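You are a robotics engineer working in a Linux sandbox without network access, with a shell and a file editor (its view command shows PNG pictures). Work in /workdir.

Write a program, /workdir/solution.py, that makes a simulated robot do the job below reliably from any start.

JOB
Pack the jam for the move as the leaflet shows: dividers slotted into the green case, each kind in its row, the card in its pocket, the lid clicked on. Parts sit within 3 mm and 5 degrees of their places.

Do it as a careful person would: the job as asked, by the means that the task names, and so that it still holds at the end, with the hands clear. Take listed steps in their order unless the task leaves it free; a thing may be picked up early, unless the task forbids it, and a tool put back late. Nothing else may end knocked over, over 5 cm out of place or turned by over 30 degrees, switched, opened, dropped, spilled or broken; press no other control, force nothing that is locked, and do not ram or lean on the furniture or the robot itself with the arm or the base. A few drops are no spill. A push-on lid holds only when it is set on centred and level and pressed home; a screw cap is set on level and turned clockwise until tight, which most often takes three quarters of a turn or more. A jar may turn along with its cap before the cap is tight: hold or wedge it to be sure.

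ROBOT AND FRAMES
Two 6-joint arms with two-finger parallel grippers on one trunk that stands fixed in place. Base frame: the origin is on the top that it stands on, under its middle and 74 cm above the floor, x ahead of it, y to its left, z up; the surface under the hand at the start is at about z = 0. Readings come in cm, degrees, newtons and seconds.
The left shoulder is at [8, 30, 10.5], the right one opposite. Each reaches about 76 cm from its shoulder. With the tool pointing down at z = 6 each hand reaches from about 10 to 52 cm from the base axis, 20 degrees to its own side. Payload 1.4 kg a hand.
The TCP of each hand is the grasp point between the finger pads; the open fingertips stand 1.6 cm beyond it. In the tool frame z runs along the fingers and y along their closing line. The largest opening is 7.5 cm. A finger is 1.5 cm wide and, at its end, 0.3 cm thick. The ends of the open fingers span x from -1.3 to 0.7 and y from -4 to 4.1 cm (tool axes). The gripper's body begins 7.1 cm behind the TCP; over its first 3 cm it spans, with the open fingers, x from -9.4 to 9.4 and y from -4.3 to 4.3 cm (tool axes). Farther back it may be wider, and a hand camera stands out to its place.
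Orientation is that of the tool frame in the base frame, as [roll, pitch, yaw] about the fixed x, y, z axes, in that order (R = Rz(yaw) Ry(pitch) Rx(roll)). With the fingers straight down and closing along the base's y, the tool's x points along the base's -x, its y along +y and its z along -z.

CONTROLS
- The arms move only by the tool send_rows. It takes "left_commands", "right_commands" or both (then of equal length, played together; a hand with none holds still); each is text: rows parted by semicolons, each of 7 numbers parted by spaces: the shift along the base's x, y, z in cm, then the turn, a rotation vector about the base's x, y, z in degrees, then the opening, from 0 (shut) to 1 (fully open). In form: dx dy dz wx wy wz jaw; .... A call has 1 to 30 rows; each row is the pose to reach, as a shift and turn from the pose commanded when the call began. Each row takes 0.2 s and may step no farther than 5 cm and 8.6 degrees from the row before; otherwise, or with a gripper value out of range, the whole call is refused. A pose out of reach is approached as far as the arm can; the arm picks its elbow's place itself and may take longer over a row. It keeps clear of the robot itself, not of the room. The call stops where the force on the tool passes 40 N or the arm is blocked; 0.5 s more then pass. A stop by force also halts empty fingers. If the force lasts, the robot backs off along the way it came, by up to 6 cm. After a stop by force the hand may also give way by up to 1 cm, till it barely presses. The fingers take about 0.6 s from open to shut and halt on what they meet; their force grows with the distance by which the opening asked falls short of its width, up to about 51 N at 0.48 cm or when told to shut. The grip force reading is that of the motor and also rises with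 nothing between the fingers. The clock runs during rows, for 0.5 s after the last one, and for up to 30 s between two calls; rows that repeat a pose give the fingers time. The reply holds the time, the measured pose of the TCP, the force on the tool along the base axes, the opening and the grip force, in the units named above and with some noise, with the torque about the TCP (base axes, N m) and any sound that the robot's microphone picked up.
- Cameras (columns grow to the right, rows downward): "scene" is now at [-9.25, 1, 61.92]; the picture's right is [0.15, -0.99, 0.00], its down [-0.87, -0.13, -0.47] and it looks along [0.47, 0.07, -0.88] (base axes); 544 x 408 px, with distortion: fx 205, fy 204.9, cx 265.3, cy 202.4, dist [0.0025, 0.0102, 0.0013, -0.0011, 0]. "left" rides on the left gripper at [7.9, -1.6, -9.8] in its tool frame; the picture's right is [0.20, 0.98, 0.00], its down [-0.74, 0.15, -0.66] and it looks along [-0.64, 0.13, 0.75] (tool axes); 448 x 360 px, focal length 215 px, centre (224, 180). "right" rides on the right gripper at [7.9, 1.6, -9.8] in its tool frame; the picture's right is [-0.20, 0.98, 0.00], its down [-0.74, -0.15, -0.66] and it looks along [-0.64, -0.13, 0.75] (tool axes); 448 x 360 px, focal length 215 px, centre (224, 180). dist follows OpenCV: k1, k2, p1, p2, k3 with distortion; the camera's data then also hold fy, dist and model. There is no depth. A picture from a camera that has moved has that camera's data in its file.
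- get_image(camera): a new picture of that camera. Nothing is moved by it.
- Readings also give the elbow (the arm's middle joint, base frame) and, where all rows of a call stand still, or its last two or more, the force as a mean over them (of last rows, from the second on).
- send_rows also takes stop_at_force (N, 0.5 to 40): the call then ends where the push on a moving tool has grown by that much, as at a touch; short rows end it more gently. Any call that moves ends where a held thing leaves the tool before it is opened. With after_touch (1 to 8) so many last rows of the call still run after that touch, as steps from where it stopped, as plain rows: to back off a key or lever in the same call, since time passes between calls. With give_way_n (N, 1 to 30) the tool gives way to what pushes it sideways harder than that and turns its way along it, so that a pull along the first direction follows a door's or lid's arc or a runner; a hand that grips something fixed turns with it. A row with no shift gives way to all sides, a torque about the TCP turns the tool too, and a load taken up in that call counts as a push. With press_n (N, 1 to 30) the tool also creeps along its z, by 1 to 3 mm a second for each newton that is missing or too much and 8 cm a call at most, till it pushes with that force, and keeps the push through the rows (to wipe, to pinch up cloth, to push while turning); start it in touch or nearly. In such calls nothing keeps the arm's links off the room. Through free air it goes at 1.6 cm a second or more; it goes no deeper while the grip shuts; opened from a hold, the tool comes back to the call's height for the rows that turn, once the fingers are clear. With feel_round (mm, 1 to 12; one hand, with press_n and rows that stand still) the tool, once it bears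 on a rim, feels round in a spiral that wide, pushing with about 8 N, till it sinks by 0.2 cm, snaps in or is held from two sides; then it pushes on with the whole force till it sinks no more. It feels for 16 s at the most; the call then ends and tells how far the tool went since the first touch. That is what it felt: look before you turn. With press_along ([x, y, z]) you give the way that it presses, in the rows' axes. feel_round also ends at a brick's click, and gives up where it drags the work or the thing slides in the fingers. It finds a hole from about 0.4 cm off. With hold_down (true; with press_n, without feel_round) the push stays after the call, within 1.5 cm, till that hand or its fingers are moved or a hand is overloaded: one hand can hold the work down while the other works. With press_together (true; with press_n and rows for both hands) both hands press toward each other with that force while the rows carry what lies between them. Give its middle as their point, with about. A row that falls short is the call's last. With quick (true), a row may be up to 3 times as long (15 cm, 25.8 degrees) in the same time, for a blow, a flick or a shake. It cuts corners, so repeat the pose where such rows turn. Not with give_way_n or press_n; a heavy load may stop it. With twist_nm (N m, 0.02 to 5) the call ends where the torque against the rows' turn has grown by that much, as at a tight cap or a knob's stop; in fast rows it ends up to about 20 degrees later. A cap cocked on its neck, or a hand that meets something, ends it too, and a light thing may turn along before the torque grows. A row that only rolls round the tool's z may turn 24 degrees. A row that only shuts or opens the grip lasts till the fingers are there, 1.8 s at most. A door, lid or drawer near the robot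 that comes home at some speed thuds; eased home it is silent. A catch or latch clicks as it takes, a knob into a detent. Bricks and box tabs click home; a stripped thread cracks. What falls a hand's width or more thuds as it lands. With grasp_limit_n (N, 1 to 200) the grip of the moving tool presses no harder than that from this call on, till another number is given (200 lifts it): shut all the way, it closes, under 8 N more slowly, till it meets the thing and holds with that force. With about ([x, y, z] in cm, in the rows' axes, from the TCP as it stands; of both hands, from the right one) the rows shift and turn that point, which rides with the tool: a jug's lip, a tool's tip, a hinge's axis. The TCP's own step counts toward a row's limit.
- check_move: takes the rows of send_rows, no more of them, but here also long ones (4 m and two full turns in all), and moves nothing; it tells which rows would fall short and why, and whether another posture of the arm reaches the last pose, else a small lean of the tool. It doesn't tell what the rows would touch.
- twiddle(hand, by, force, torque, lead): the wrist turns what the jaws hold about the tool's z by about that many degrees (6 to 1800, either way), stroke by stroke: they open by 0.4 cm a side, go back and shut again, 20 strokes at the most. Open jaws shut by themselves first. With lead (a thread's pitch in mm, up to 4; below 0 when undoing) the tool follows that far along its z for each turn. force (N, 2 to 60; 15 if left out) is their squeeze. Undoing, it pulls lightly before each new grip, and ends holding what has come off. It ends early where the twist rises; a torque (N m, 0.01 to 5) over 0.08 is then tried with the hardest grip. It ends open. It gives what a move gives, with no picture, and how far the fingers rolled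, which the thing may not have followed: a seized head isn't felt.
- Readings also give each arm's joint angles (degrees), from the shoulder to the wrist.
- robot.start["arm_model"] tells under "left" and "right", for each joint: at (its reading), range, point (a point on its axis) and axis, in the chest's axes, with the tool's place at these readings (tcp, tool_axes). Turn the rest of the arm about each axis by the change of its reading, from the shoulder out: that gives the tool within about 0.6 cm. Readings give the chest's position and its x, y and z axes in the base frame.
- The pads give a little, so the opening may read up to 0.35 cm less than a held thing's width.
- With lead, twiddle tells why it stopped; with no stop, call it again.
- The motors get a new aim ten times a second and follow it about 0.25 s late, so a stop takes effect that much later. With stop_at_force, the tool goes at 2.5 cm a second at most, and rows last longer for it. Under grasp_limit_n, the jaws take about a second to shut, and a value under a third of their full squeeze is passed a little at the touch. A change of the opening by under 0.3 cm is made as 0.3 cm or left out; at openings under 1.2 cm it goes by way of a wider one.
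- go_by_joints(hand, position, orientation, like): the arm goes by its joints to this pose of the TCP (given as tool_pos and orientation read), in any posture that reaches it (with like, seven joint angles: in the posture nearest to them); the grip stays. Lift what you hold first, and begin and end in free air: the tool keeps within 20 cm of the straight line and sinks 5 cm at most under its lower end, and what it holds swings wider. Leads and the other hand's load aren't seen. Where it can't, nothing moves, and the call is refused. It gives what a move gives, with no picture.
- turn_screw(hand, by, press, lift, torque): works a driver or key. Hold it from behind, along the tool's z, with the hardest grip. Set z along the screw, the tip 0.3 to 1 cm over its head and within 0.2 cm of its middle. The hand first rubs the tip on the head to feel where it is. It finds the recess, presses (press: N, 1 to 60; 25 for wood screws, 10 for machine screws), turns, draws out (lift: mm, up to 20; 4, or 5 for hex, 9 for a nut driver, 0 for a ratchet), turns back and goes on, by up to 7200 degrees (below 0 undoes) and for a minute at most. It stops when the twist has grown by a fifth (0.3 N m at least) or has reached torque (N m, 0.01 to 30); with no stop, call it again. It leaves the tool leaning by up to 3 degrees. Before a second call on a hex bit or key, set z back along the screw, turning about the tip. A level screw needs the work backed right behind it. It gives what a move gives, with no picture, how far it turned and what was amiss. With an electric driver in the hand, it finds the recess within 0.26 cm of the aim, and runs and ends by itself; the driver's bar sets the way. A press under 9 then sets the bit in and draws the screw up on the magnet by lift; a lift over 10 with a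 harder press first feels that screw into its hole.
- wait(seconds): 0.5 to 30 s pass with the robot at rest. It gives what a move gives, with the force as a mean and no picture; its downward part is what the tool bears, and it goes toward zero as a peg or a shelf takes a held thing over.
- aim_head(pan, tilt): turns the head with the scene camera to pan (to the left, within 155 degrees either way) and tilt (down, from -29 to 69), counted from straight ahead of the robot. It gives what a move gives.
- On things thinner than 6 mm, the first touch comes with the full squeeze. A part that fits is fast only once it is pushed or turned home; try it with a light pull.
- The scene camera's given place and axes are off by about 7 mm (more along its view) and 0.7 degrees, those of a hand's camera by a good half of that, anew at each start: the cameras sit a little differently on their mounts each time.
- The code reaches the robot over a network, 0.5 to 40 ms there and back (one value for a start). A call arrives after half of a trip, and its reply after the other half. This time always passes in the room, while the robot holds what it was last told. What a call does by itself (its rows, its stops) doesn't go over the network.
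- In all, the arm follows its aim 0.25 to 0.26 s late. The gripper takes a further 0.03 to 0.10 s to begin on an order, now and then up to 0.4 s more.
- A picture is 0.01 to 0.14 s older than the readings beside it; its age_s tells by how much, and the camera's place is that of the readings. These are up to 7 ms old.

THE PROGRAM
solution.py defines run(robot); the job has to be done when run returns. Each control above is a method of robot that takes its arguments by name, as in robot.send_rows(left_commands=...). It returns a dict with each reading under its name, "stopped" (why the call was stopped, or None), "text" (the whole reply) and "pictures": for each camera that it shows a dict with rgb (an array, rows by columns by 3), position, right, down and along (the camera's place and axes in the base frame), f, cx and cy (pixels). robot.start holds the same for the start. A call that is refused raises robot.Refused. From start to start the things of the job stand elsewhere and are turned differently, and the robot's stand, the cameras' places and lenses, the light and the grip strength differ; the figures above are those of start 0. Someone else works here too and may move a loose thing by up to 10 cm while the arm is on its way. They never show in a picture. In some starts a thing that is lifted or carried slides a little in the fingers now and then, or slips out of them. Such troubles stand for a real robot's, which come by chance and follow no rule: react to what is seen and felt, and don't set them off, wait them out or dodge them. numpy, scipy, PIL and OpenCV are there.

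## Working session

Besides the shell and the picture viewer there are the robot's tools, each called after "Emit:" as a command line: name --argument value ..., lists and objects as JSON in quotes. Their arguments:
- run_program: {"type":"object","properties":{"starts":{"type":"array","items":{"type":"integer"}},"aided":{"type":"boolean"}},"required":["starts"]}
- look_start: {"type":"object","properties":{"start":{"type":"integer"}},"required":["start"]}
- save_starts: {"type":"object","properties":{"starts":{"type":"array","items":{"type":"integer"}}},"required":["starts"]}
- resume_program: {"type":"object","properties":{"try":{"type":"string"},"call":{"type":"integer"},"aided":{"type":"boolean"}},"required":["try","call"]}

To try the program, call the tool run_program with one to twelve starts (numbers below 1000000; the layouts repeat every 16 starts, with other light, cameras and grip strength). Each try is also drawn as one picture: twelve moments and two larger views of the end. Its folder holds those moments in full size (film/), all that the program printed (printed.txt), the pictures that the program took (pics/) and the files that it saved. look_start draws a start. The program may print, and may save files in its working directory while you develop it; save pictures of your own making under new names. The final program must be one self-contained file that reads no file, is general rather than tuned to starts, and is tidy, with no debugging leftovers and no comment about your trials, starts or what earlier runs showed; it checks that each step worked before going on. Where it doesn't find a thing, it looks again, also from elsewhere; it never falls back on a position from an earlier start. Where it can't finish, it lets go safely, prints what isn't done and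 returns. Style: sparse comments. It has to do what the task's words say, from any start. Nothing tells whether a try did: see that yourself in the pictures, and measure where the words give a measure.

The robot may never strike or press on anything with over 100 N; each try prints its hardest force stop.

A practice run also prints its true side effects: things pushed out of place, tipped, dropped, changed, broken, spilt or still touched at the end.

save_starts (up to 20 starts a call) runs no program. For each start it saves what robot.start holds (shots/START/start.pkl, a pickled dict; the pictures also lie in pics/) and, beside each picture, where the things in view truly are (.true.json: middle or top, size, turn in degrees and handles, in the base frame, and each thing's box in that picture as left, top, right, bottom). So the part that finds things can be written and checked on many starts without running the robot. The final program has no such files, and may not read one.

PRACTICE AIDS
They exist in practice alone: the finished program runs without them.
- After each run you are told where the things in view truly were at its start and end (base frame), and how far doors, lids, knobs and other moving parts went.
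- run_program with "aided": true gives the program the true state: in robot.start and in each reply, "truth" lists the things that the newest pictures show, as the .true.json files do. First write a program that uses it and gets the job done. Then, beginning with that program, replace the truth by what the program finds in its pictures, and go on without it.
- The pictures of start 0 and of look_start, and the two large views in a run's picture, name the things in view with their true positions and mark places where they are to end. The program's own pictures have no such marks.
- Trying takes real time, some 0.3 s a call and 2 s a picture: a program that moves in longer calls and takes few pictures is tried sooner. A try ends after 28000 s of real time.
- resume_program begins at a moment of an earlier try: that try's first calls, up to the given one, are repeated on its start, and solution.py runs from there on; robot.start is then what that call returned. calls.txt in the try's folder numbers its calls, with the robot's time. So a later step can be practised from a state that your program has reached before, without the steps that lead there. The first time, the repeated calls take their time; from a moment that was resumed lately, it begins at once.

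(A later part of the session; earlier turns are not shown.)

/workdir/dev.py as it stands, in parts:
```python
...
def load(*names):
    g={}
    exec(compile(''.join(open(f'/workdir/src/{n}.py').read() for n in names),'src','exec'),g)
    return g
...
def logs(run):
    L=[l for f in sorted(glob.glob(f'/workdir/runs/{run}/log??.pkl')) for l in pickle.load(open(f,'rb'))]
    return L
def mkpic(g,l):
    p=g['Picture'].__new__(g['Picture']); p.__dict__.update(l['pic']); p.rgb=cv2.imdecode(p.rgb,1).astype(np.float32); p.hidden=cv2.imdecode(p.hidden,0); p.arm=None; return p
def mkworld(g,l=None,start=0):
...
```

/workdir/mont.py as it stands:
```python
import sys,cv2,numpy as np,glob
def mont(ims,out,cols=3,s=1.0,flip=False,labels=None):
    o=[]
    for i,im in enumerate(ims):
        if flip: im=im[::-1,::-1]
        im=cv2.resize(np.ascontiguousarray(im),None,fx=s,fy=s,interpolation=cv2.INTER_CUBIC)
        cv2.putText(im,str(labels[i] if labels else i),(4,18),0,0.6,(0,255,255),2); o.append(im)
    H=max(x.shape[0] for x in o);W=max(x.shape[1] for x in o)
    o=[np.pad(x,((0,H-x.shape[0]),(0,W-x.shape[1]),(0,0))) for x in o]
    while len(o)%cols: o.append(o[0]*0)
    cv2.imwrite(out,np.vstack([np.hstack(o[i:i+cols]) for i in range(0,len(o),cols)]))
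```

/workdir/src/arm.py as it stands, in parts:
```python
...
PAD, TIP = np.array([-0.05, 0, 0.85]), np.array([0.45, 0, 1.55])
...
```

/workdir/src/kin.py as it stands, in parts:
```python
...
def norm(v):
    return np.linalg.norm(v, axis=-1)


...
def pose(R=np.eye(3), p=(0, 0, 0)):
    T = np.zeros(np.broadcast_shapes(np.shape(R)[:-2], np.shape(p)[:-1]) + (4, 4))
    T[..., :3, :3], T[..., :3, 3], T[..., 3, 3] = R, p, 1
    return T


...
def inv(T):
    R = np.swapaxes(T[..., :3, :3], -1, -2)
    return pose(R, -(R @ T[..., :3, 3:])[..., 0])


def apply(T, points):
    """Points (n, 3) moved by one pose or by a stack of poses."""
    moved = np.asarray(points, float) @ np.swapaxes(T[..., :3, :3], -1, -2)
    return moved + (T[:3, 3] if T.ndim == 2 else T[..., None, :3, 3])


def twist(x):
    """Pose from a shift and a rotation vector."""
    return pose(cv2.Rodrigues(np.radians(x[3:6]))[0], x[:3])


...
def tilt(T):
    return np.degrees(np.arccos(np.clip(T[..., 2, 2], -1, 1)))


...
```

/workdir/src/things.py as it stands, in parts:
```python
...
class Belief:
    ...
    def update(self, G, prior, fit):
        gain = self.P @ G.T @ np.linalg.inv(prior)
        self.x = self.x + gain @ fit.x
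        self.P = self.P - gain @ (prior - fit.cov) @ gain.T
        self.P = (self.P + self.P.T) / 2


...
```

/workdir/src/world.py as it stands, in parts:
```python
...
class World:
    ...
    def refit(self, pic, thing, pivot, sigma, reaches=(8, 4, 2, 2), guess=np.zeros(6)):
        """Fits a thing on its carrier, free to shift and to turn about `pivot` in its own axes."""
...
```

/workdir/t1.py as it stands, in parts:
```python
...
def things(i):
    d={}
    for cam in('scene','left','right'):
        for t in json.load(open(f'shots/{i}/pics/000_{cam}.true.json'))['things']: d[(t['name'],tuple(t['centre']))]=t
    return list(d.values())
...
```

```bash
cd /workdir && cat src/arm.py src/world.py; cat t42.py t43.py
```

```text
# ---------------------------------------------------------------- arms

PAD, TIP = np.array([-0.05, 0, 0.85]), np.array([0.45, 0, 1.55])


class Trouble(Exception):
    pass


class Lost(Trouble):
    def __init__(self, thing, how='is not where it was'):
        super().__init__('the %s %s' % (thing.name, how))
        self.thing = thing


def fingers(points, width):
    """Points of the +y finger, given from its pad, on both fingers."""
    points = np.add(points, [0, width / 2, 0])
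    return np.vstack([points, points * [1, -1, 1]])


class Arm:
    """Moves one arm. Joint angles q are as read; poses are the best guess of the true ones."""
    STIFFNESS = np.array([80, 80, 80, 10, 10, 10])
    FRICTION = np.array([0.25, 0.25, 0.3, 0.3, 0.35, 0.45])
    PLAY = np.array([0.14, 0, 0, 0, 0.06, 0.03])
    RIPPLE = np.array([0.07, 0.08, 0.1, 0.15, 0.12, 0.15])
    MOUNT = pose(Rotation.from_matrix([[-0.2028, -0.7385, -0.643], [0.9792, -0.153, -0.1332],
                                       [0, -0.6567, 0.7541]]).as_matrix(), [7.86, 1.62, -9.72])
    FINGER = np.array([(0.57, 0.28, 1.52), (0.6, 0.75, -1.23), (0.62, 2.53, -5.5), (0.62, 2.53, -7),
                       (0.32, 0.01, 1.55), (-0.98, -0.03, 0.97), (-5.67, 0.28, -4.22)])
    FINGER_SKIN = np.array([(0.45, 0.28, 1.5), (0.45, 0, 1.5), (-1, 0.35, 0.95), (0.6, 0.5, 0.2), (0.6, 0.75, -1.2),
                            (0.6, 1.3, -2.6), (0.6, 1.9, -4), (0.6, 2.5, -5.5), (-2, 0.5, -0.2), (-3.2, 0.8, -1.5),
                            (-4.4, 1.3, -2.9), (-5.7, 1.8, -4.2), (-2.5, 2, -4.5)])
    BODY = np.array([(x, y, -8.2, 2.2) for x in (-1.5, -7) for y in (-4, 0, 4)]
                    + [(-4.4, 0, -11.5, 4.5), (-4.4, 0, -16, 4), (3, 0, -11.5, 1.5)])

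    def __init__(self, world, name):
        self.world, self.name, self.belief = world, name, world.belief
        self.chain = Chain(world.robot.start['arm_model'][name])
        self.slot = self.belief.add(np.r_[np.zeros(12), 0.3, 0.15, 0.9, np.zeros(6)],
                                    np.r_[[4] * 6, [0.5] * 9, self.RIPPLE])
        self.mount = self.MOUNT
        if name == 'left':
            self.mount = np.diag([1, -1, 1, 1]) @ self.MOUNT @ np.diag([-1, 1, 1, 1])
        self.read(world.robot.start)
        self.aim, self.command, self.q_seen = self.chain.fk(self.q), self.q, self.q
        self.jaw, self.squeeze, self.held, self.held_width = 1.0, 200, None, 0.0
        self.slack, self.bias, self.lift, self.failures = np.zeros(6), np.zeros(6), 0.0, []

    def read(self, reply):
        R = Rotation.from_euler('xyz', reply[self.name + '_orientation'], degrees=True).as_matrix()
        self.q = self.chain.ik(pose(R, reply[self.name + '_tool_pos']))
        self.width, self.force = reply[self.name + '_width'], np.array(reply[self.name + '_force'])

    # The true joint angles differ from the readings by offsets, slopes, sag and a local ripple.

    def error(self, q, x=None):
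        x = self.belief.x[self.slot] if x is None else x
        T, joints = self.chain.links(q)
        reach = norm((joints - self.chain.base)[..., :2])
        mass = 0.82 * reach[..., 3] + 0.18 * norm((T[..., :3, 3] - self.chain.base)[..., :2])
        lever = np.stack([mass + 0.6 * reach[..., 1], mass - reach[..., 1], mass - reach[..., 2]], -1)
        sag = (x[..., 12:15] * lever / [40, 25, 8]) @ np.eye(6)[1:4]
        return x[..., :6] + x[..., 6:12] * (q - [0, 10, 90, 70, 0, 0]) / 60 + sag + x[..., 15:]

    def true_q(self, x=None):
        return self.q + self.error(self.q, x) - self.PLAY * self.slack

    @property
    def T(self):
        return self.chain.fk(self.true_q())

    def forward(self, q):
        return self.chain.links(q + self.error(q))

    def solve(self, T):
        q = self.chain.ik(T)
        return q - self.error(q - self.belief.x[self.slot[:6]])

    def solve_leaning(self, T, pivot, margin=1.5, most=45):
        """Joint angles for poses T, leant outward about `pivot` (tool frame) as far as reach needs."""
        point = T[..., :3, :3] @ pivot + T[..., :3, 3]
        away = point - self.chain.base
        bearing = spin(2, np.degrees(np.arctan2(away[..., 1], away[..., 0])))[..., None, :, :]
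        leans = most * np.linspace(0, 1, 16) ** 2
        R = bearing @ spin(1, -leans) @ np.swapaxes(bearing, -1, -2) @ T[..., None, :3, :3]
        q = self.solve(pose(R, point[..., None, :] - R @ pivot))
        ok = self.chain.margin(q) > margin
        first = ok.argmax(-1)
        return (np.take_along_axis(q, first[..., None, None], -2)[..., 0, :],
                np.where(ok.any(-1), leans[first], np.inf))

    def hand(self, width):
        """Centres and radii of spheres that stand for the hand, in the tool frame."""
        tips = fingers(self.FINGER_SKIN, width)
        hand = np.vstack([np.c_[tips, np.zeros(len(tips))], self.BODY, np.r_[self.mount[:3, 3] + [0.4, 0, -0.8], 1.9]])
        return hand[:, :3], hand[:, 3]

    def spheres(self, q, width):
        """Centres and radii for the hand, then the same for the upper arm, the forearm and the wrist."""
        (T, joints), (hand, radii) = self.forward(q), self.hand(width)
        steps = np.linspace(0, 1, 5)[:, None]
        links = np.concatenate([joints[..., i:i + 1, :] * (1 - steps) + joints[..., i + 1:i + 2, :] * steps
                                for i in range(3)], -2)
        return apply(T, hand), radii, links, 4.5

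    def clearance(self, q, width=None, ignore=(), load=None, floor=0.0):
        """Least distance of the arm and its load (points in the tool frame) from everything else."""
        hand, radii, links, thickness = self.spheres(q, self.width if width is None else width)
        if load is not None:
            hand = np.concatenate([hand, apply(self.forward(q)[0], load)], -2)
            radii = np.r_[radii, np.zeros(len(load))]
        own = norm(hand[..., None, :] - links[..., None, :4, :]).min(-1) - thickness - 1
        room = np.minimum(np.minimum(self.world.room(hand, ignore, self), own), hand[..., 2] - floor) - radii
        far = self.world.room(links[..., 3:, :], ignore, self) - thickness
        return np.minimum(room.min(-1), far.min(-1))

    def strain(self, q):
        """How awkward postures are; infinite at the joints' limits."""
        margin = self.chain.margin(q)
        return np.where(margin > 2, 4 / np.maximum(margin, 2) + (q[..., 4] / 30) ** 2 + (q[..., 5] / 127) ** 2, np.inf)

    def misgiving(self, tool):
        """An extra cost for tool poses like those at which a grasp has failed."""
        return sum(6 * np.exp(-(((tool - T) / [1, 1, 1, 5]) ** 2).sum((-1, -2))) for T in self.failures)

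    def load(self):
        return apply(self.held.local, self.held.skin) if self.held else None

    # Motion

    def give(self, q):
        """How far the soft joints yield to each newton that the pads bear, in degrees."""
        height = (self.chain.fk(q[..., None, :] + np.eye(7, 6) * 1e-3) @ np.r_[PAD, 1])[..., 2]
        return np.degrees(np.degrees(height[..., :6] - height[..., 6:]) * 10 / self.STIFFNESS)

    def send(self, path, lift=None):
        """Commands rows of joint angles and upward forces; returns why the robot stopped, if it did."""
        lift = np.full(len(path), self.lift) if lift is None else lift
        aims = np.clip(path + self.give(path) * lift[:, None], self.chain.lo + 0.3, self.chain.hi - 0.3)
        for chunk in np.array_split(np.arange(len(path)), -(-len(path) // 20)):
            part, poses, before = path[chunk], moved(self.chain.fk(aims[chunk]), self.bias), self.q
            rows = np.c_[gap(self.aim, poses), np.full(len(part), self.jaw)]
            text = '; '.join(' '.join('%.3f' % value for value in row) for row in rows)
            reply = self.world.robot.send_rows(**{self.name + '_commands': text})
            self.world.note(reply)
            for step in np.diff(np.vstack([before, part[:-3], self.q]), axis=0):
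                self.slack = np.clip(self.slack + step / np.maximum(self.PLAY, 0.05), -1, 1)
            stop = reply['stopped'] or next((key for key in reply if 'out of reach' in key), None)
            if stop:
                self.aim, self.command, self.bias = self.chain.fk(self.q), self.q, np.zeros(6)
            else:
                self.aim, self.command = poses[-1], part[-1]
            for arm in self.world.arms:
                told = arm is self and 'left the tool' in (stop or '')
                if arm.held and (told or arm.width < max(arm.held_width - 0.6, 0.07)):
                    raise Lost(arm.drop(), 'slipped out of the fingers')
            if stop:
                return stop
        return None

    def drop(self):
        thing, self.held, self.lift = self.held, None, 0.0
        thing.lose()
        self.open_to(self.width + 1.4)
        return thing

    def follow(self, waypoints, speed):
        """Eases through joint waypoints, leading each joint by its friction."""
        knots = np.vstack([self.command, waypoints])
        fine = np.linspace(0, len(knots) - 1, 30 * len(knots))
        dense = np.stack([np.interp(fine, np.arange(len(knots)), column) for column in knots.T], 1)
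        poses = self.chain.fk(dense)
        steps = gap(poses[:-1], poses[1:])
        length = np.r_[0, np.cumsum(np.maximum(norm(steps[:, :3]), norm(steps[:, 3:]) / 1.8) / speed + 1e-9)]
        rows = np.arange(int(length[-1]) + 3)
        pace = np.cumsum(np.minimum(np.minimum(rows + 1, len(rows) - rows), 2.5))
        path = np.stack([np.interp(pace / pace[-1] * length[-1], length, column) for column in dense.T], 1)
        trend = path - np.vstack([self.q, self.q, self.q, path])[:len(path)]
        return self.send(path + (self.FRICTION + self.PLAY) * np.tanh(trend / 0.1))

    def line(self, T, pivot=np.zeros(3), speed=2.0):
        """Takes `pivot` (tool frame) straight to its place at pose T, leaning only where it must."""
        start = self.T @ pose(p=pivot)
        step = gap(start, T @ pose(p=pivot))
        parts = np.linspace(0, 1, int(norm(step[:3]) + norm(step[3:]) / 5) + 2)[1:]
        poses = np.array([moved(start, step * part) for part in parts]) @ pose(p=-pivot)
        path, lean = self.solve_leaning(poses, pivot)
        if np.isinf(lean).any():
            raise Trouble('the %s arm is at the end of its reach' % self.name)
        return self.follow(path, speed)

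    def settle(self, T, pivot=np.zeros(3), within=0.08, tries=4):
        """Shakes the joints free of their friction until the readings put the tool at T."""
        goal = self.solve_leaning(T, pivot)[0]
        want = self.chain.fk(goal)
        if norm(gap(self.chain.fk(self.q), want) / [1, 1, 1, 3, 3, 3]) > 0.6:
            self.line(T, pivot)
        shake = np.outer(np.linspace(0.6, 0, 6) * [1, -1, 1, -1, 1, -1], [1, 1, -1, 1, 1, 1])
        for attempt in range(tries + 1):
            now = self.chain.fk(self.q - self.PLAY * self.slack)
            off = norm(gap(now @ pose(p=pivot), want @ pose(p=pivot)) * [1, 1, 0.6, 0.1, 0.1, 0.13])
            if off < within or attempt == tries:
                return off
            self.bias = self.bias + np.clip(0.7 * gap(now, want), -0.3, 0.3) * (attempt > 0)
            self.send(goal + shake)

    def travel(self, goal):
        """Goes to joint angles by the shortest of some lifted routes that keeps clear."""
        def lifted(q, height, pull):
            T = self.forward(q)[0]
            inward = (self.chain.base - T[:3, 3]) * [1, 1, 0]
            T = pose(p=UP * height + inward * (pull - 28 * pull / norm(inward))) @ T
            via, lean = self.solve_leaning(T, np.zeros(3), 3)
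            return via if np.isfinite(lean) else q

        best, load, ignore = (-np.inf, None), self.load(), [self.held]
        ends = self.clearance(np.array([self.q, goal]), None, ignore, load, JAR_TOP)
        for height, pull in [(0, 0), (2, 0), (4, 0), (3, 0.5), (7, 0), (7, 0.5), (7, 1), (12, 0), (12, 1), (17, 1)]:
            knots = np.array([self.q, lifted(self.q, height, pull), lifted(goal, height, pull), goal])
            path = np.vstack([np.linspace(a, b, n) for a, b, n in zip(knots, knots[1:], (6, 40, 6))])
            tips = self.forward(path)[0][:, :3, 3]
            wanted = np.minimum(2.0, np.minimum(ends[0] - 0.2 + 0.2 * norm(tips - tips[0]),
                                                ends[1] - 0.2 + 0.2 * norm(tips - tips[-1])))
            spare = (self.clearance(path, None, ignore, load, JAR_TOP) - wanted).min()
            if spare > best[0]:
                best = spare, knots
            if spare >= 0:
                break
        if best[0] < -1.2:
            raise Trouble('the %s arm has no free way' % self.name)
        self.bias = np.zeros(6)
        stop = self.follow(best[1][1:], 3.0 if self.held else 4.0)
        if stop:
            raise Trouble('the %s arm was stopped: %s' % (self.name, stop))

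    def open_to(self, width, squeeze=200):
        limit = {'grasp_limit_n': squeeze} if squeeze != self.squeeze else {}
        self.jaw, self.squeeze = min(width / 7.5, 1.0), squeeze
        rows = '; '.join(['0 0 0 0 0 0 %.3f' % self.jaw] * 2)
        self.world.note(self.world.robot.send_rows(**{self.name + '_commands': rows}, **limit))

    def parking(self, bearing=100):
        """Out of the way; a load stays over the table."""
        T = flat(*self.chain.base[:2], np.linspace(bearing, 0, 11) * self.chain.side) @ pose(DOWN, (24, 0, 14))
        safe = self.world.on_table(T[:, :3, 3], 11) | (not self.held) | (np.arange(11) == 10)
        return np.clip(self.solve(T[safe.argmax()]), self.chain.lo + 3, self.chain.hi - 3)

    def park(self, bearing=100):
        if np.abs(self.parking(bearing) - self.q).max() > 8:
            self.travel(self.parking(bearing))

    # The hand camera

    def calibrate_camera(self):
        """Finds how the camera sits on its mount from the fingers' edges at three openings."""
        start, prior, x = self.mount, np.diag([0.35, 0.35, 0.5, 0.35, 0.35, 0.35]) ** 2, np.zeros(6)
        near = -self.chain.side
        for width in (7.5, 4.2, 1.6):
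            self.open_to(width)
            pic = self.world.picture(self.name)
            edges = [(a, b, n, side) for a, b, n in ((0, 1, 12), (1, 2, 24)) for side in (1, -1)]
            edges += [(6, 5, 24, -near), (5, 4, 3, -near)] * (width > 3.5) + [(6, 5, 24, near)] * (width > 7)
            points, ways = [], []
            for a, b, n, side in edges:
                a, b = (self.FINGER[[a, b]] + [0, self.width / 2, 0]) * [1, side, 1]
                points.append(a + np.linspace(0.12, 0.88, n)[:, None] * (b - a))
                ways.append(np.tile((b - a) / norm(b - a) * side, (n, 1)))
            points, ways = np.vstack(points), np.vstack(ways)

            def place(y):
                return inv(start @ twist(x + y))

            fit = Fit(pic, lambda y, _: [(dark, points, picture_normals(pic, place(y), points, ways)[1])],
                      place, prior, (25, 20, 14, 10, 5, 3, 2) if not x.any() else (6, 3, 2))
            if fit.share > 0.5:
                x, prior = x + fit.x, fit.cov + np.eye(6) * 1e-5
        self.mount = start @ twist(x)
        return x.any()

    def look(self):
        """A picture from the hand, with the gripper masked."""
        pic = self.world.picture(self.name)
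        self.belief.fade(self.slot[15:], 0.9 * np.exp(-norm(self.q - self.q_seen) / 30), self.RIPPLE)
        self.q_seen, pic.T, pic.arm = self.q, self.T @ self.mount, self
        pic.hidden[283:] = 1
        F = self.FINGER
        for part in ([F[0], F[1], F[4], F[5], F[0] * [1, 0, 1], F[1] * [1, 0, 1], F[5] + [0, 0.35, 0], (-3, 0, -1.3)],
                     [F[1], F[2], F[3], F[6], F[1] * [1, 0, 1], F[3] * [1, 0, 1], (-3, 0, -1.3), (-5.7, 1.5, -5)]):
            for finger in np.split(fingers(part, self.width), 2):
                pic.hide(apply(inv(self.mount), finger), 2)
        return pic


# ---------------------------------------------------------------- finding things

class World:
    # What a thing is sought by: a colour, its height, the size of its patch, the turn it repeats at, a pass mark.
    MARKS = {'case': (green, 3, 9, 90, 0.3), 'rack': (blue, 4, 6, 360, 0.3), 'lid': (green, 4.5, 3, 180, 0.45),
             **{name: (key, 4, 3, 360, 0.45) for name, key in KINDS.items()}}
    DEPTH, WIDTH = (-6, 70), 125

    def __init__(self, robot):
        self.robot, self.belief, self.heard = robot, Belief(), ''
        self.arms = [Arm(self, name) for name in ('left', 'right')]
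        self.case, self.rack, self.lid = (Thing(self.belief, name) for name in ('case', 'rack', 'lid'))
        self.plates = [Thing(self.belief, name) for name in ['white divider'] * 2 + ['blue divider'] * 2 + ['card']]
        for i, plate in enumerate(self.plates):
            plate.ride(self.rack, shift(0, 6 - 3 * i, RACK_FLOOR))
        self.jars = [Thing(self.belief, name) for name in KINDS for _ in range(3)]
        self.things = [self.case, self.rack, self.lid] + self.plates + self.jars
        self.leaflet, self.sides = (46.0, 0.0, 70.0), (-90.0, 90.0)
        self.head, self.pocket = np.eye(4), np.zeros(4)

    def note(self, reply):
        self.heard += str(reply.get('heard') or '')
        for arm in self.arms:
            arm.read(reply)

    def picture(self, camera):
        return Picture(self.robot.get_image(camera=camera)['pictures'][camera])

    @property
    def veiled(self):
        """Whether the case is seen through the lid."""
        return self.lid.carrier in (self.case, *self.arms)

    def present(self):
        return [t for t in self.things if t.known and (t.carrier not in self.things or t.carrier.known)]

    def room(self, points, ignore=(), arm=None):
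        """Distance of points from the table, the fixtures, the things and the other arm."""
        x, y, half = self.leaflet
        blocks = [(np.eye(4), (0, 0, 10, 5.5)), (shift(-1), (0, 0, 70, 4)),
                  (shift(x, y) @ pose(spin(1, 25)) @ shift(15), (15, half, 36, 0))]
        blocks += [(pose(p=a.chain.base), block) for a in self.arms for block in ((0, 0, 10, 5), (3.6, 10, 6.5, 0))]
        blocks += [(t.T, block) for t in self.present() if t not in ignore for block in t.bulk]
        if self.case.known:
            walls = self.case.T @ flat(0, 0, np.arange(0, 360, 90)) @ shift(y=9.1)
            blocks += [(T, (9.5, 0.45, RIM, 0)) for T in walls] + [(self.case.T, (9, 9, FLOOR, 0))]
        room = points[..., 2]
        for T, block in blocks:
            room = np.minimum(room, distance(points, T, block))
        for other in self.arms:
            if arm and other is not arm:
                hand, radii, links, thickness = other.spheres(other.q, other.width)
                centres = np.vstack([hand[radii > 1.5], links])
                sizes = np.r_[radii[radii > 1.5], [thickness] * len(links)]
                room = np.minimum(room, (norm(points[..., None, :] - centres) - sizes - 1).min(-1))
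        return room

    def outlines(self, pic, thing, T, close=False):
        """Edges of a thing at pose T in the camera, less those that other things cover or blur."""
        own = [t for t in self.things if t is thing or t.carrier is thing]
        others = [t for t in self.present() if t not in own and norm(t.xy - thing.xy) < 30]
        near = [(t, shape, T @ inv(thing.T) @ t.T if t in own else inv(pic.T) @ t.T)
                for t in own + others for shape in t.shapes]
        groups, shown = [], own[1:] if thing is self.rack else [thing]
        if self.veiled or not pic.arm:
            shown += [t for t in own[1:] if t in self.jars]
        elif thing is self.case:
            shown += [t for t in own[1:] if t in self.plates[:4]]
        for _, shape, Ts in [n for n in near if n[0] in shown]:
            for key, points, n in shape.outline(pic, Ts, close):
                P = apply(Ts, points)
                uv, free = pic.project(P), np.ones(len(P), bool)
                rays = pic.rays(np.vstack([uv - 2.5 * n, uv + 2.5 * n]))
                for _, other, To in near:
                    if other is not shape or To is not Ts:
                        depth = other.depth(To, rays).reshape(2, -1).min(0)
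                        free &= other.clear | (depth > (1e9 if other.key is key else P[:, 2] - 0.05))
                groups.append((key, apply(inv(T), P[free]), n[free]))
        return groups

    def measure(self, pic, thing, reaches=(8, 4, 2, 2), start=None):
        """Fits a thing on the table in a hand's picture; returns the fit and a way to accept it."""
        arm, belief = pic.arm, self.belief
        x = belief.x[arm.slot]
        camera = arm.T @ arm.mount
        G = np.zeros((9, len(belief.x)))
        G[:6, arm.slot] = gap(camera, arm.chain.fk(arm.true_q(x + np.eye(len(x)) * 1e-3)) @ arm.mount).T * 1e3
        G[6:, thing.slot] = np.eye(3)
        prior = G @ belief.P @ G.T + np.diag([0.03] * 3 + [0.2, 0.2, 0.08] + [0.01] * 3) ** 2
        at = belief.x[thing.slot]

        def place(y):
            return inv(moved(camera, y[:6])) @ flat(*(at + y[6:]))

        def accept():
            belief.update(G, prior, fit)
            pic.T = arm.T @ arm.mount

        first = None if start is None else np.r_[np.zeros(6), start[:2, 3] - at[:2], wrap(heading(start) - at[2])]
        fit = Fit(pic, lambda y, close: self.outlines(pic, thing, place(y), close), place, prior, reaches, first)
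        return fit, accept

    def refit(self, pic, thing, pivot, sigma, reaches=(8, 4, 2, 2), guess=np.zeros(6)):
        """Fits a thing on its carrier, free to shift and to turn about `pivot` in its own axes."""
        start = inv(pic.T) @ thing.T

        def change(y):
            return pose(p=pivot) @ twist(guess + y) @ pose(p=-pivot)

        fit = Fit(pic, lambda y, close: self.outlines(pic, thing, start @ change(y), close),
                  lambda y: start @ change(y), np.diag(np.square(sigma)), reaches)
        return fit, inv(thing.carrier.T if thing.carrier else np.eye(4)) @ thing.T @ change(fit.x)

    def search(self, pic, thing, around, span, step, turns, least=12):
        """The spot near `around` where the thing's colour best stops at its outline, and a score."""
        offsets = np.arange(-span, span + 1e-6, step)
        grid = np.stack(np.meshgrid(offsets, offsets, [0]), -1).reshape(-1, 1, 3)
        if thing in self.jars:
            return self.match(pic, thing, around, grid)
        margin = int(np.ceil(0.6 * step * pic.f[0] / norm(around[:3, 3] + 4 * UP - pic.T[:3, 3])))
        disc = cv2.getStructuringElement(cv2.MORPH_ELLIPSE, (2 * margin + 1,) * 2)
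        best, images = (-1.0, around), {}
        for turn in turns:
            T = around @ flat(0, 0, turn)
            total, count = np.zeros(len(grid)), np.zeros(len(grid))
            for key, points, n in self.outlines(pic, thing, inv(pic.T) @ T):
                if key in (bright, hue, jam) or not len(points):
                    continue
                if key not in images:
                    image = cv2.GaussianBlur(key(pic.rgb).astype(np.float32), (0, 0), 0.3 * margin)
                    images[key] = cv2.dilate(image, disc), image
                P = apply(T, points)
                edge = pic.pixels(P + grid)
                outside = pic.pixels(pic.on_plane(pic.pixels(P) + (margin + 1.5) * n, P[:, 2]) + grid)
                seen = pic.shows(edge) & pic.shows(outside)
                total += ((pic.sample(edge, images[key][0]) - pic.sample(outside, images[key][1])) * seen).sum(1)
                count += seen.sum(1)
            score = total / np.maximum(count, max(0.8 * count[len(grid) // 2], least))
            if score.max() > best[0]:
                best = score.max(), pose(p=grid[score.argmax(), 0]) @ T
        return best

    def match(self, pic, jar, around, grid):
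        """As search, by areas: the cap has its colour, and the body stands out from the table."""
        window = np.stack(np.meshgrid(*[np.linspace(-5.2, 5.2, 27)] * 2, [0]), -1).reshape(-1, 3)
        middle = apply(around, jar.middle)
        window = window @ Rotation.align_vectors([middle - pic.T[:3, 3]], [UP])[0].as_matrix().T
        uv = pic.pixels(middle + 2 * window)
        if pic.shows(uv).sum() < 30:
            return 0.0, around
        table = np.median(hue(pic.sample(uv[pic.shows(uv), None])), 0)
        image = np.dstack([jar.shapes[0].key(pic.rgb), ramp(norm(hue(pic.rgb) - table), 0.2, 0.45)]).astype(np.float32)
        depths = jar.shapes[0].depths(inv(pic.T) @ around, pic.rays(pic.pixels(middle + window)))
        cap, whole = depths[:, 1] < depths[:, 0], np.isfinite(depths.min(1))
        about = cv2.dilate(whole.reshape(27, 27).astype(np.uint8), np.ones((5, 5))).ravel() > whole
        parts = np.stack([cap, whole & ~cap, about], 1) * 1.0
        uv = pic.pixels(middle + window + grid)
        seen = pic.shows(uv)
        count = np.maximum(seen @ parts, 0.6 * parts.sum(0) + 1)
        colour, odd = (np.moveaxis(pic.sample(uv, image), -1, 0) * seen) @ parts / count
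        score = np.minimum(colour[:, 0], 0.5 * (colour @ [1, -0.3, -1] + odd @ [0, 1, -0.7]))
        return score.max(), pose(p=grid[score.argmax(), 0]) @ around
# collect pictures with a held thing whose believed pose agrees with the truth
from dev import *
g=load('kin','vis','things','arm','world','survey','strays','job','dbg'); globals().update(g); sys.stdout=sys.__stdout__
import os
out=[]
for run in sorted(os.listdir('runs')):
    if run[:3] not in ('025','026','027','028','029'): continue
    seen={}
    for l in logs(run):
        if l['tag']=='scene' or not l['pic']: continue
        s=l['state']['things']; i=[k for k,t in enumerate(s) if t[2]==l['tag']]
        if len(i)!=1: continue
        w=mkworld(g,l); th=w.things[i[0]]; t=tr_of(th,l['truth']); c=tr_of(w.case,l['truth'])
        if not t or not c or norm(th.xy-w.case.xy)>13 or th.bottom<2.9 or (th.bottom<5.4 and th.name!='card'): continue
        e=apply(inv(truth_pose(c)),t['centre'])-apply(inv(w.case.T),apply(th.T,th.middle))
        if norm(e)>0.3 or abs(t['tilt']-tilt(th.T))>1.3: continue
        key=(i[0],tuple(np.round(th.local[:3,3],1)))
        seen[key]=seen.get(key,0)+1
        if seen[key] in (1,3) if th.name=='card' else seen[key]==1: out.append((run,i[0],l))
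pickle.dump(out,open('v/held.pkl','wb'))
import collections; print(collections.Counter(w.things[i].name for _,i,_ in out))
# check_load: false alarms and recoveries
from dev import *
g=load('kin','vis','things','arm','world','survey','strays','job','dbg'); globals().update(g); sys.stdout=sys.__stdout__
import collections, time
D=pickle.load(open('v/held.pkl','rb')); rng=np.random.default_rng(0); res=collections.defaultdict(list)
kinds=sys.argv[1].split(','); step=int(sys.argv[2]); t0=time.time()
D=[d for d in D if d[1] in dict(card=[7],white=[3,4],blue=[5,6],jar=range(8,17),lid=[2])[kinds[0]]]
for run,i,l in D[::step]:
    w=mkworld(g,l); th=w.things[i]; p=mkpic(g,l); arm=th.carrier; p.arm=arm; true=th.local.copy(); point=apply(inv(true),PAD)
    def err(): 
        d=(apply(th.local,th.skin)-apply(true,th.skin))[:len(th.skin)//2]; return norm(d).max()
    w.check_load(arm,p,False,True); e=err(); res['still'].append(e)
    if e>0.45: print('FALSE',run,l['n'],th.name,gap(true,th.local))
    for tag,(sx,sz,sa) in dict(small=(.25,.4,5),big=(1.2,.5,8)).items():
        if tag=='big' and th not in w.plates: continue
        x=np.array([rng.normal()*sx,0,rng.normal()*sz,0,rng.normal()*sa,0])
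        th.local=true@pose(p=point)@twist(x)@pose(p=-point); e0=err()
        for _ in range(2): w.check_load(arm,p,False,_==0)
        res[tag].append(err()); res[tag+'0'].append(e0)
for k,v in res.items(): print(kinds[0],k,len(v),np.percentile(v,[50,75,90,97,100]), '>0.45: %.2f'%(np.array(v)>0.45).mean())
print(time.time()-t0)
```

```bash
cd /workdir && cat dev.py show.py ed.py; cat src/dbg.py | head -130
```

```text
import pickle, json, glob, sys, numpy as np, cv2
from mont import mont
np.set_printoptions(precision=2,suppress=True,linewidth=170)
def load(*names):
    g={}
    exec(compile(''.join(open(f'/workdir/src/{n}.py').read() for n in names),'src','exec'),g)
    return g
def gam(x,g=0.7): return (255*(np.clip(x,0,255)/255.)**g).astype(np.uint8)
def canvas(pic,s=2): return cv2.resize(gam(pic.rgb[:,:,::-1]),None,fx=s,fy=s,interpolation=cv2.INTER_CUBIC)
def dots(im,uv,col,s=2,r=1):
    for p in np.asarray(uv).reshape(-1,2):
        if np.abs(p).max()<5000: cv2.circle(im,tuple(np.rint(((p+0.5)*s-0.5)*16).astype(int)),int(r*16),col,-1,cv2.LINE_AA,4)
def logs(run):
    L=[l for f in sorted(glob.glob(f'/workdir/runs/{run}/log??.pkl')) for l in pickle.load(open(f,'rb'))]
    return L
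def mkpic(g,l):
    p=g['Picture'].__new__(g['Picture']); p.__dict__.update(l['pic']); p.rgb=cv2.imdecode(p.rgb,1).astype(np.float32); p.hidden=cv2.imdecode(p.hidden,0); p.arm=None; return p
def mkworld(g,l=None,start=0):
    class Rb: pass
    Rb.start=pickle.load(open(f'/workdir/shots/{start}/start.pkl','rb')); w=g['Packer'](Rb())
    if l:
        s=l['state']; w.belief.x=s['x'].copy(); w.leaflet=s['leaflet']; w.sides=s.get('sides',w.sides); by={'case':w.case,'rack':w.rack,'left':w.arms[0],'right':w.arms[1],None:None,'table':g['Table']}
        for a,(q,wd,m,sl) in zip(w.arms,s['arms']): a.q,a.width,a.mount,a.slack=q,wd,m,sl
        for t,(k,T,c,loc,*fl) in zip(w.things,s["things"]):
            t.known,t.seen,t.carrier,t.local=k,k,by[c],loc
            if c in('left','right'): by[c].held=t
    return w
from dev import *
g=load('kin','vis','things','arm','world','survey','strays','job','dbg'); globals().update(g)
ims=[];lab=[]
for a in sys.argv[1:]:
    r,ns=a.split(':'); L=logs(r)
    for n in map(int,ns.split(',')):
        l=min(L,key=lambda l:abs(l['n']-n)); w=mkworld(g,l); p=mkpic(g,l); im=canvas(p,1.25)
        for th in w.present():
            if th is not w.rack and apply(inv(p.T),th.T[:3,3])[2]>3 and (l['tag']=='scene' or norm(th.xy-p.T[:2,3])<22):
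                for s in th.shapes:
                    for k,P,N in s.outline(p,inv(p.T)@th.T,True)[:1]: dots(im,p.pixels(apply(th.T,P[::2])),(255,0,255) if th.name!='fig jar' else (0,255,255),1.25,.8)
        ims.append(im if l['tag']=='scene' else im[:360]); lab.append(f"{r[4:]} {l['n']}")
mont(ims,'v/a.png',3,1,labels=lab)
def sub(f,*pairs):
    f='/workdir/src/'+f+'.py'; s=open(f).read()
    for a,b in zip(pairs[::2],pairs[1::2]):
        assert s.count(a)==1,(f,a,s.count(a)); s=s.replace(a,b)
    open(f,'w').write(s)
def cut(f,a,b,new):
    f='/workdir/src/'+f+'.py'; s=open(f).read(); assert s.count(a)==1,(a,s.count(a)); i=s.index(a); j=s.index(b,i+len(a)) if b else len(s)
    open(f,'w').write(s[:i]+new+s[j:])


import sys, pickle, time, traceback, functools
np.set_printoptions(precision=2, suppress=True, linewidth=190)
LOG, TRUTH, T0 = [], {}, time.time()
TN = {'case': 'jam case', 'rack': 'slotted block', 'lid': 'clear lid', 'card': 'fragile card'}
def truth_pose(t):
    T = flat(*t['centre'][:2], t['yaw'], t['foot_top_z'][0])
    return T @ shift(0, .6) if t['name'] == 'jam case' else T
def tr_of(th, tr=None):
    n = TN.get(th.name, th.name.replace(' jar', ' jam jar'))
    c = [t for t in (TRUTH.get('now') if tr is None else tr) or [] if t['name'] == n]
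    mid = apply(th.T, UP * th.bulk[-1][2] / 2)
    return min(c, key=lambda t: norm(mid - t['centre'])) if c else None
def rel(w, th):
    """true - believed middle of a thing, relative to the case, in the case's axes; yaw error; true tilt"""
    t, c = tr_of(th), tr_of(w.case) or TRUTH.get('case')
    if not t or not c: return ''
    TRUTH['case'] = c
    C = truth_pose(c); mid = apply(th.T, UP * th.bulk[-1][2] / 2)
    e = apply(inv(C), t['centre']) - apply(inv(w.case.T), mid)
    y = wrap(t['yaw'] - c['yaw'] - heading(th.T) + heading(w.case.T), 180) if 'jar' not in th.name else 0
    return ' | true %s err %s yaw %.1f tilt %.1f/%.1f' % (apply(inv(C), t['centre']), e, y, t['tilt'], tilt(th.T))
def off(th):
    t = tr_of(th, [t for l in LOG[-3:] for t in l['truth'] or []])
    return '| true %s tilt %.0f/%.0f' % (np.array(t['centre']) - apply(th.T, th.middle), t['tilt'], tilt(th.T)) if t else '| unseen'
class Spy:
    def __init__(s, r): s.r, s.start, s.n, s.clock = r, r.start, 0, 0
    def __getattr__(s, k):
        if k == 'Refused': return s.r.Refused
        def call(**a):
            s.n += 1; rep = getattr(s.r, k)(**a); s.clock = rep.get('clock', s.clock)
            if k == 'get_image': TRUTH['now'] = rep.get('truth')
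            for l in rep.get('text', '').split('\n'):
                if 'sound' in l or 'heard' in l or 'click' in l: print('HEARD', s.n, l, rep['right_force'], rep['left_force'])
            if rep.get('stopped'): print('STOP', s.n, rep['stopped'][:70])
            return rep
        return call
def state(w):
    return dict(things=[(t.known, t.T, t.carrier.name if t.carrier else None, t.local) for t in w.things], leaflet=w.leaflet, sides=w.sides,
                arms=[(a.q, a.width, a.mount, a.slack) for a in w.arms], x=w.belief.x.copy())
def hook(cls, name, after=None, before=None):
    f = getattr(cls, name)
    def g(*a, **k):
        if before: before(*a, **k)
        r = f(*a, **k)
        if after: after(r, *a, **k)
        return r
    setattr(cls, name, g)
def keep(w, pic, tag):
    pic.n = w.robot.n
    LOG.append(dict(tag=tag, n=w.robot.n, pic={k: (cv2.imencode('.png', v.astype(np.uint8))[1] if k in ('rgb', 'hidden') else v.copy()) for k, v in vars(pic).items() if k not in ('arm', 'n')}, truth=TRUTH.get('now'), state=state(w)))
    if len(LOG) % 50 == 0: flush()
def flush():
    i = (len(LOG) - 1) // 50; pickle.dump(LOG[50 * i:], open('log%02d.pkl' % i, 'wb'))
    if len(LOG) % 50 == 0:
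        for l in LOG: l['pic'] = None
OUT, BRIEF = sys.stdout, []
class Tee:
    f, line = open('debug.txt', 'w'), ''
    def write(s, x):
        s.f.write(x); s.line += x
        if s.line.endswith('\n'):
            if not s.line.startswith((' ', 'PLAN')): BRIEF.append(s.line)
            s.line = ''; s.f.flush()
    def flush(s): pass
def save(w):
    def pack(o): return {k: ('@', (w.things + w.arms + [Table]).index(v)) if isinstance(v, (Thing, Arm)) or v is Table else v for k, v in vars(o).items() if k not in ('world', 'belief', 'chain', 'shapes', 'robot', 'arms', 'things', 'plates', 'jars', 'troubles')}
    pickle.dump(dict(objs=[pack(o) for o in w.things + w.arms + [w, w.belief]], model=w.robot.start['arm_model']), open('ckpt_%d.pkl' % w.robot.n, 'wb'))
def restore(robot, run, n):
    d = pickle.load(open('/workdir/runs/%s/ckpt_%d.pkl' % (run, n), 'rb')); s = Spy(robot); s.start = dict(robot.start, arm_model=d['model']); s.n = n
    if 'left_tool_pos' not in s.start: s.start.update(robot.wait(seconds=0.5)); s.n += 1
    w = Packer(s); all_ = w.things + w.arms
    for o, v in zip(all_ + [w, w.belief], d['objs']):
        for k, x in v.items(): setattr(o, k, (all_ + [Table])[x[1]] if isinstance(x, tuple) and len(x) == 2 and isinstance(x[0], str) else x)
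    return w
def debug_run(robot, body, resume=None):
    sys.stdout = Tee()
    hook(Arm, 'look', lambda r, a: keep(a.world, r, a.name))
    hook(World, 'mask_arms', lambda r, w, p: p.arm or keep(w, p, 'scene'))
    hook(World, 'measure', lambda r, w, p, t, *a, **k: print('  %d see %s %s %s %.2f/%d' % (p.n, t.name, r[0].x[:6], r[0].x[6:], r[0].share, r[0].count)))
    hook(World, 'refit', lambda r, w, p, t, *a, **k: k or len(a) > 3 or print('  %d refit %s %s %.2f/%d z %.2f%s' % (p.n, t.name, r[0].x, r[0].share, r[0].count, t.T[2, 3], rel(w, t))))
    hook(Arm, 'settle', lambda r, a, *x, **k: print('  settle %.2f lift %.2f' % (r, a.lift - a.give(a.q)[1:4] @ (a.q - a.command + a.give(a.q) * 0)[1:4] / (a.give(a.q)[1:4] ** 2).sum()), a.bias[:3]))
    hook(Packer, 'plan', lambda r, w, *a: print('PLAN %.1f %s %s %s t=%.0f/%.0f' % (r[0], r[1].name, r[2].name, r[4:], w.robot.clock, time.time() - T0)))
    hook(World, 'seek', lambda r, w, p, t: print(' SEEK %s %.2f' % (t.name, 0), t.known, w.belief.x[t.slot]))
    hook(Packer, 'relay', lambda r, w, *a: print('RELAY %.1f' % r[0], r[1].name, r[2].name, r[3].T[:3, 3], r[4:]))
    hook(Packer, 'check_load', lambda r, w, a, *x: norm(gap(TRUTH['l'], a.held.local) * [1, 1, 1, .1, .1, .1]) > .3 and print('SLID', w.robot.n, a.held.name, gap(TRUTH['l'], a.held.local)), lambda w, a, *x: TRUTH.update(l=a.held.local))
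    hook(Stray, 'search', lambda r, s, *a: print(' STRAY', s.world.robot.n, s.thing.name, '%.2f' % r[2], apply(r[0], s.thing.middle), r[0][2, :3], 'spot', s.spot, 't=%.0f' % (time.time() - T0)))
    hook(Packer, 'locate', lambda r, w, t, s: print('LOCATED', w.robot.n, t.name, t.known and (apply(t.T, t.middle).round(1), t.T[2, :3].round(1), t.carrier and t.carrier.name), off(t)))
    hook(Packer, 'plan_rescue', lambda r, w, t, T: np.allclose(T, t.T) and print('RESCUE %.1f' % r[0], r[1].name, GRIPS[t.name].index(r[2]), r[2].pads[r[4], :3, 3], 'tilt %.0f' % tilt(r[2].at(t.T)[r[3], r[4]])))
    hook(Packer, 'plan_drag', lambda r, w, t: print('DRAG', w.robot.n, r[0].name, r[2][:2, 3], 'tilt %.0f' % tilt(r[1])))
    hook(Packer, 'plan_handover', lambda r, w, a, b, s: print('HANDOVER', w.robot.n, GRIPS[a.held.name].index(r[1]), r[0].round(), 't=%.0f' % (time.time() - T0)))
    hook(Packer, 'pinpoint', lambda r, w, p, t, s, *o: print('  %d pin %s %.2f' % (p.n, t.name, s), gap(np.eye(4), inv(t.local) @ r), off(t)))
    hook(Packer, 'grasp', lambda r, w, a, *x: print(' GRASP', w.robot.n, a.width))
    hook(Packer, 'recover', None, lambda w, t, *a: print('TROUBLE', w.robot.n, t))
    hook(Packer, 'put', None, lambda w, a, s: print(' PUT', w.robot.n, 'width', a.width))
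    hook(Packer, 'bring', None, lambda w, *a: (save(w), print(' CKPT', w.robot.n)))
    hook(Packer, 'look_around', None, lambda w, *a: (save(w), print(' CKPT', w.robot.n)))
    hook(Packer, 'misfit', lambda r, w, a, t, s: print(' DONE' if apply(a.T, PAD)[2] > 9 else ' MISFIT' + ' held' * bool(a.held), t.name, r[0], '%.2f' % r[1], rel(w, t)))
    hook(Arm, 'drop', lambda r, a: print('DROP', a.world.robot.n, a.name, r.name, r.T[:3, 3], 'pad', apply(a.T, PAD)), lambda a: print('drop from', a.held.T[:3, 3]))
    w = restore(robot, *resume) if resume else Packer(Spy(robot))
    try: body(w)
    except Exception: print('Trace', ' '.join(l.strip() for l in traceback.format_exc().split('\n') if '~' not in l and '^' not in l)[-350:])
    finally:
        flush(); sys.stdout = OUT; open('brief.txt', 'w').write(''.join(BRIEF)); print(''.join(l for l in BRIEF if l.startswith(('GIVE', 'FINAL', 'Trace')))[-600:], sum(l.startswith('DROP') for l in BRIEF), 'drops', sum(l.startswith('TROUBLE') for l in BRIEF), 'troubles')
        print('END t=%.0f/%.0f' % (w.robot.clock, time.time() - T0))
def final(w):
    tr = TRUTH.get('now') or []; c = [t for t in tr if t['name'] == 'jam case']
    if not c: return
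    out = ''
    for t in tr:
        if t['name'] in ('jam case', 'slotted block', 'jam leaflet'): continue
        p = apply(inv(truth_pose(c[0])), t['centre'])
        if 'jar' in t['name']: want = np.round(p / CELL) * CELL * [1, 0, 0] + [0, {'c': CELL, 'p': 0, 'f': -CELL}[t['name'][0]], 3.8]
        else: want = {'w': [0, np.sign(p[1]) * 2.95, 2.6], 'b': [np.sign(p[0]) * 2.95, 0, 2.6], 'f': [0, -10.3, 3.8], 'c': [0, 0, 7.2]}[t['name'][0]]
        e = norm(p - want); out += ' %s%.0f' % (t['name'][0] + ('j' if 'jar' in t['name'] else ''), e * 100) + ('/%d' % t['tilt'] if t['tilt'] > 1 else '')
    print('FINAL', out)
def report(r, w, pictures):
    tr = [t for l in LOG if l['tag'] == 'scene' for t in l['truth'] or []]
    out = ''
    for th in [w.case, w.lid, w.plates[0]] + w.jars:
        t = tr_of(th, tr)
        if t: out += ' %.1f/%s' % (norm(truth_pose(t)[:2, 3] - th.xy), '%.0f' % wrap(t['yaw'] - heading(th.T), 360 if th is w.case else 180) if 'jar' not in th.name else (th.carrier is Table) * 'F') if th.known else ' --'
    print(' SURVEY', w.pocket.round(), w.sides, out)
```

```bash
cd /workdir && cp -r src old/src_029 && cat > t44.py <<'E'
# dump the candidates of the in-hand search, for tuning the verdict
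from dev import *
g=load('kin','vis','things','arm','world','survey','strays','job','dbg'); globals().update(g); sys.stdout=sys.__stdout__
import time
D=pickle.load(open('v/held.pkl','rb')); rng=np.random.default_rng(0)
kind=sys.argv[1]; step=int(sys.argv[2]); t0=time.time()
D=[d for d in D if d[1] in dict(card=[7],white=[3,4],blue=[5,6],jar=range(8,17),lid=[2])[kind]][::step]
if kind=='card':
    D=[('029_start16',7,l) for l in logs('029_start16') if l['n'] in (171,380)]+D
out=[]
for run,i,l in D:
    w=mkworld(g,l); th=w.things[i]; p=mkpic(g,l); arm=th.carrier; p.arm=arm; true=th.local.copy()
    def err(L): return norm((apply(L,th.skin)-apply(true,th.skin))[:len(th.skin)//2]).max()
    for tag,(sx,sz,sa) in dict(still=(0,0,0),small=(.35,.45,4),big=(1.2,.5,8)).items():
        if tag=='big' and th not in w.plates: continue
        point=apply(inv(true),PAD)
        x=np.array([rng.normal()*sx,0,rng.normal()*sz,0,rng.normal()*sa,0])
        th.local=true@pose(p=point)@twist(x)@pose(p=-point); point=apply(inv(th.local),PAD)
        fits=[w.refit(p,th,point,(0.15,0.03,0.1,0.15,0.4,0.15))]
        guesses=list(itertools.product((-0.6,0,0.6),(0,-0.6),range(-21,22,7)))
        if th in w.plates: guesses+=itertools.product(np.arange(-3,3.1,0.75),(-0.6,0.6),(-7,0,7))
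        fits+=[w.refit(p,th,point,(0.3,0.03,0.3,0.15,2.5,0.15),guess=np.array([x,0,z,0,a,0])) for x,z,a in guesses]
        out.append(dict(run=run,n=l['n'],tag=tag,e0=err(th.local),bottom=th.bottom,c=np.array([[f.share,f.count,err(L),norm(apply(inv(L),PAD)-point),tilt(inv(th.local)@L),*apply(inv(L),PAD)] for f,L in fits]),nx=norm(fits[0][0].x[:3])))
pickle.dump(out,open('v/cand_%s.pkl'%kind,'wb')); print(kind,len(out),time.time()-t0)
E
python - <<'E'
import pickle,collections
D=pickle.load(open('/workdir/v/held.pkl','rb')); print(collections.Counter(d[1] for d in D))
E
(OMP_NUM_THREADS=1 timeout 560 python t44.py card 3 & OMP_NUM_THREADS=1 timeout 560 python t44.py white 2; wait)
```

```text
Counter({7: 160, 6: 25, 5: 23, 3: 22, 4: 21, 9: 13, 10: 13, 8: 13, 13: 13, 11: 13, 12: 12, 15: 12, 16: 12, 14: 12, 2: 11})
white 66 180.08230304718018
card 168 456.26681637763977
```

```bash
cd /workdir && (OMP_NUM_THREADS=1 nohup sh -c "python t44.py blue 2; python t44.py jar 3; python t44.py lid 1" > v/t44.log 2>&1 &) ; cat > t45.py <<'E'
import pickle,sys,numpy as np,itertools
np.set_printoptions(precision=2,suppress=True,linewidth=170)
def old(d,doubt=True):
    c=d['c']; near=c[0]
    if near[0]<(0.93 if doubt else .65):
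        w=c[1:][np.argmax(c[1:,0]-0.002*c[1:,4])]
        if w[0]>max(.7,near[0]+(.06 if doubt else .13)): return w[2]
    return near[2] if near[0]>.6 and d['nx']>.15 else d['e0']
def new(d,k,ps,pa,margin,smin):
    c=d['c']; near=c[0]; tot=c[:,1]/np.maximum(c[:,0],1e-6); ref=max(np.median(tot),10)
    m=(c[:,1]-k*(tot-c[:,1]))/ref-ps*c[:,3]-pa*c[:,4]
    if near[0]<0.93:
        i=1+np.argmax(m[1:]); w=c[i]
        if w[0]>smin and m[i]>m[0]+margin: return w[2]
    return near[2] if near[0]>.6 and d['nx']>.15 else d['e0']
for kind in sys.argv[1:]:
    D=pickle.load(open('v/cand_%s.pkl'%kind,'rb'))
    def ev(f):
        return [np.mean([f(d)>.45 for d in D if d['tag']==t]) for t in ('still','small','big') if any(d['tag']==t for d in D)]
    print(kind,len(D),'old',np.array(ev(old)),'none',np.array(ev(lambda d:d['e0'])),'oracle',np.array(ev(lambda d:d['c'][:,2].min())))
    R=[]
    for p in itertools.product((0,.3,.7,1.5),(0,.02,.05,.1),(0,.002,.005,.01),(.03,.06,.1,.15),(.6,.7)):
        e=ev(lambda d:new(d,*p)); R.append((np.dot(e,[4,1,.4][:len(e)]),p,np.array(e)))
    R.sort(key=lambda r:r[0])
    for r in R[:8]: print('  ',r[1],r[2])
E
python t45.py card white
```

```text
card 168 old [0.04 0.12 0.21] none [0.   0.84 0.96] oracle [0.   0.   0.05]
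   (0.7, 0.02, 0.01, 0.06, 0.6) [0.   0.04 0.11]
   (0.7, 0.02, 0.01, 0.06, 0.7) [0.   0.04 0.11]
   (0.3, 0, 0.002, 0.1, 0.6) [0.   0.05 0.11]
   (0.3, 0, 0.002, 0.1, 0.7) [0.   0.05 0.11]
   (0.3, 0, 0.005, 0.1, 0.6) [0.   0.05 0.11]
   (0.3, 0, 0.005, 0.1, 0.7) [0.   0.05 0.11]
   (0.3, 0, 0.01, 0.06, 0.6) [0.   0.05 0.11]
   (0.3, 0, 0.01, 0.06, 0.7) [0.   0.05 0.11]
white 66 old [0.   0.27 0.23] none [0.   0.91 1.  ] oracle [0. 0. 0.]
   (0.7, 0, 0, 0.03, 0.6) [0.   0.27 0.18]
   (0.7, 0, 0, 0.03, 0.7) [0.   0.27 0.18]
   (0.7, 0, 0, 0.06, 0.6) [0.   0.27 0.18]
   (0.7, 0, 0, 0.06, 0.7) [0.   0.27 0.18]
   (1.5, 0, 0, 0.03, 0.6) [0.   0.27 0.18]
   (1.5, 0, 0, 0.03, 0.7) [0.   0.27 0.18]
   (1.5, 0, 0, 0.06, 0.6) [0.   0.27 0.18]
   (1.5, 0, 0, 0.06, 0.7) [0.   0.27 0.18]
```

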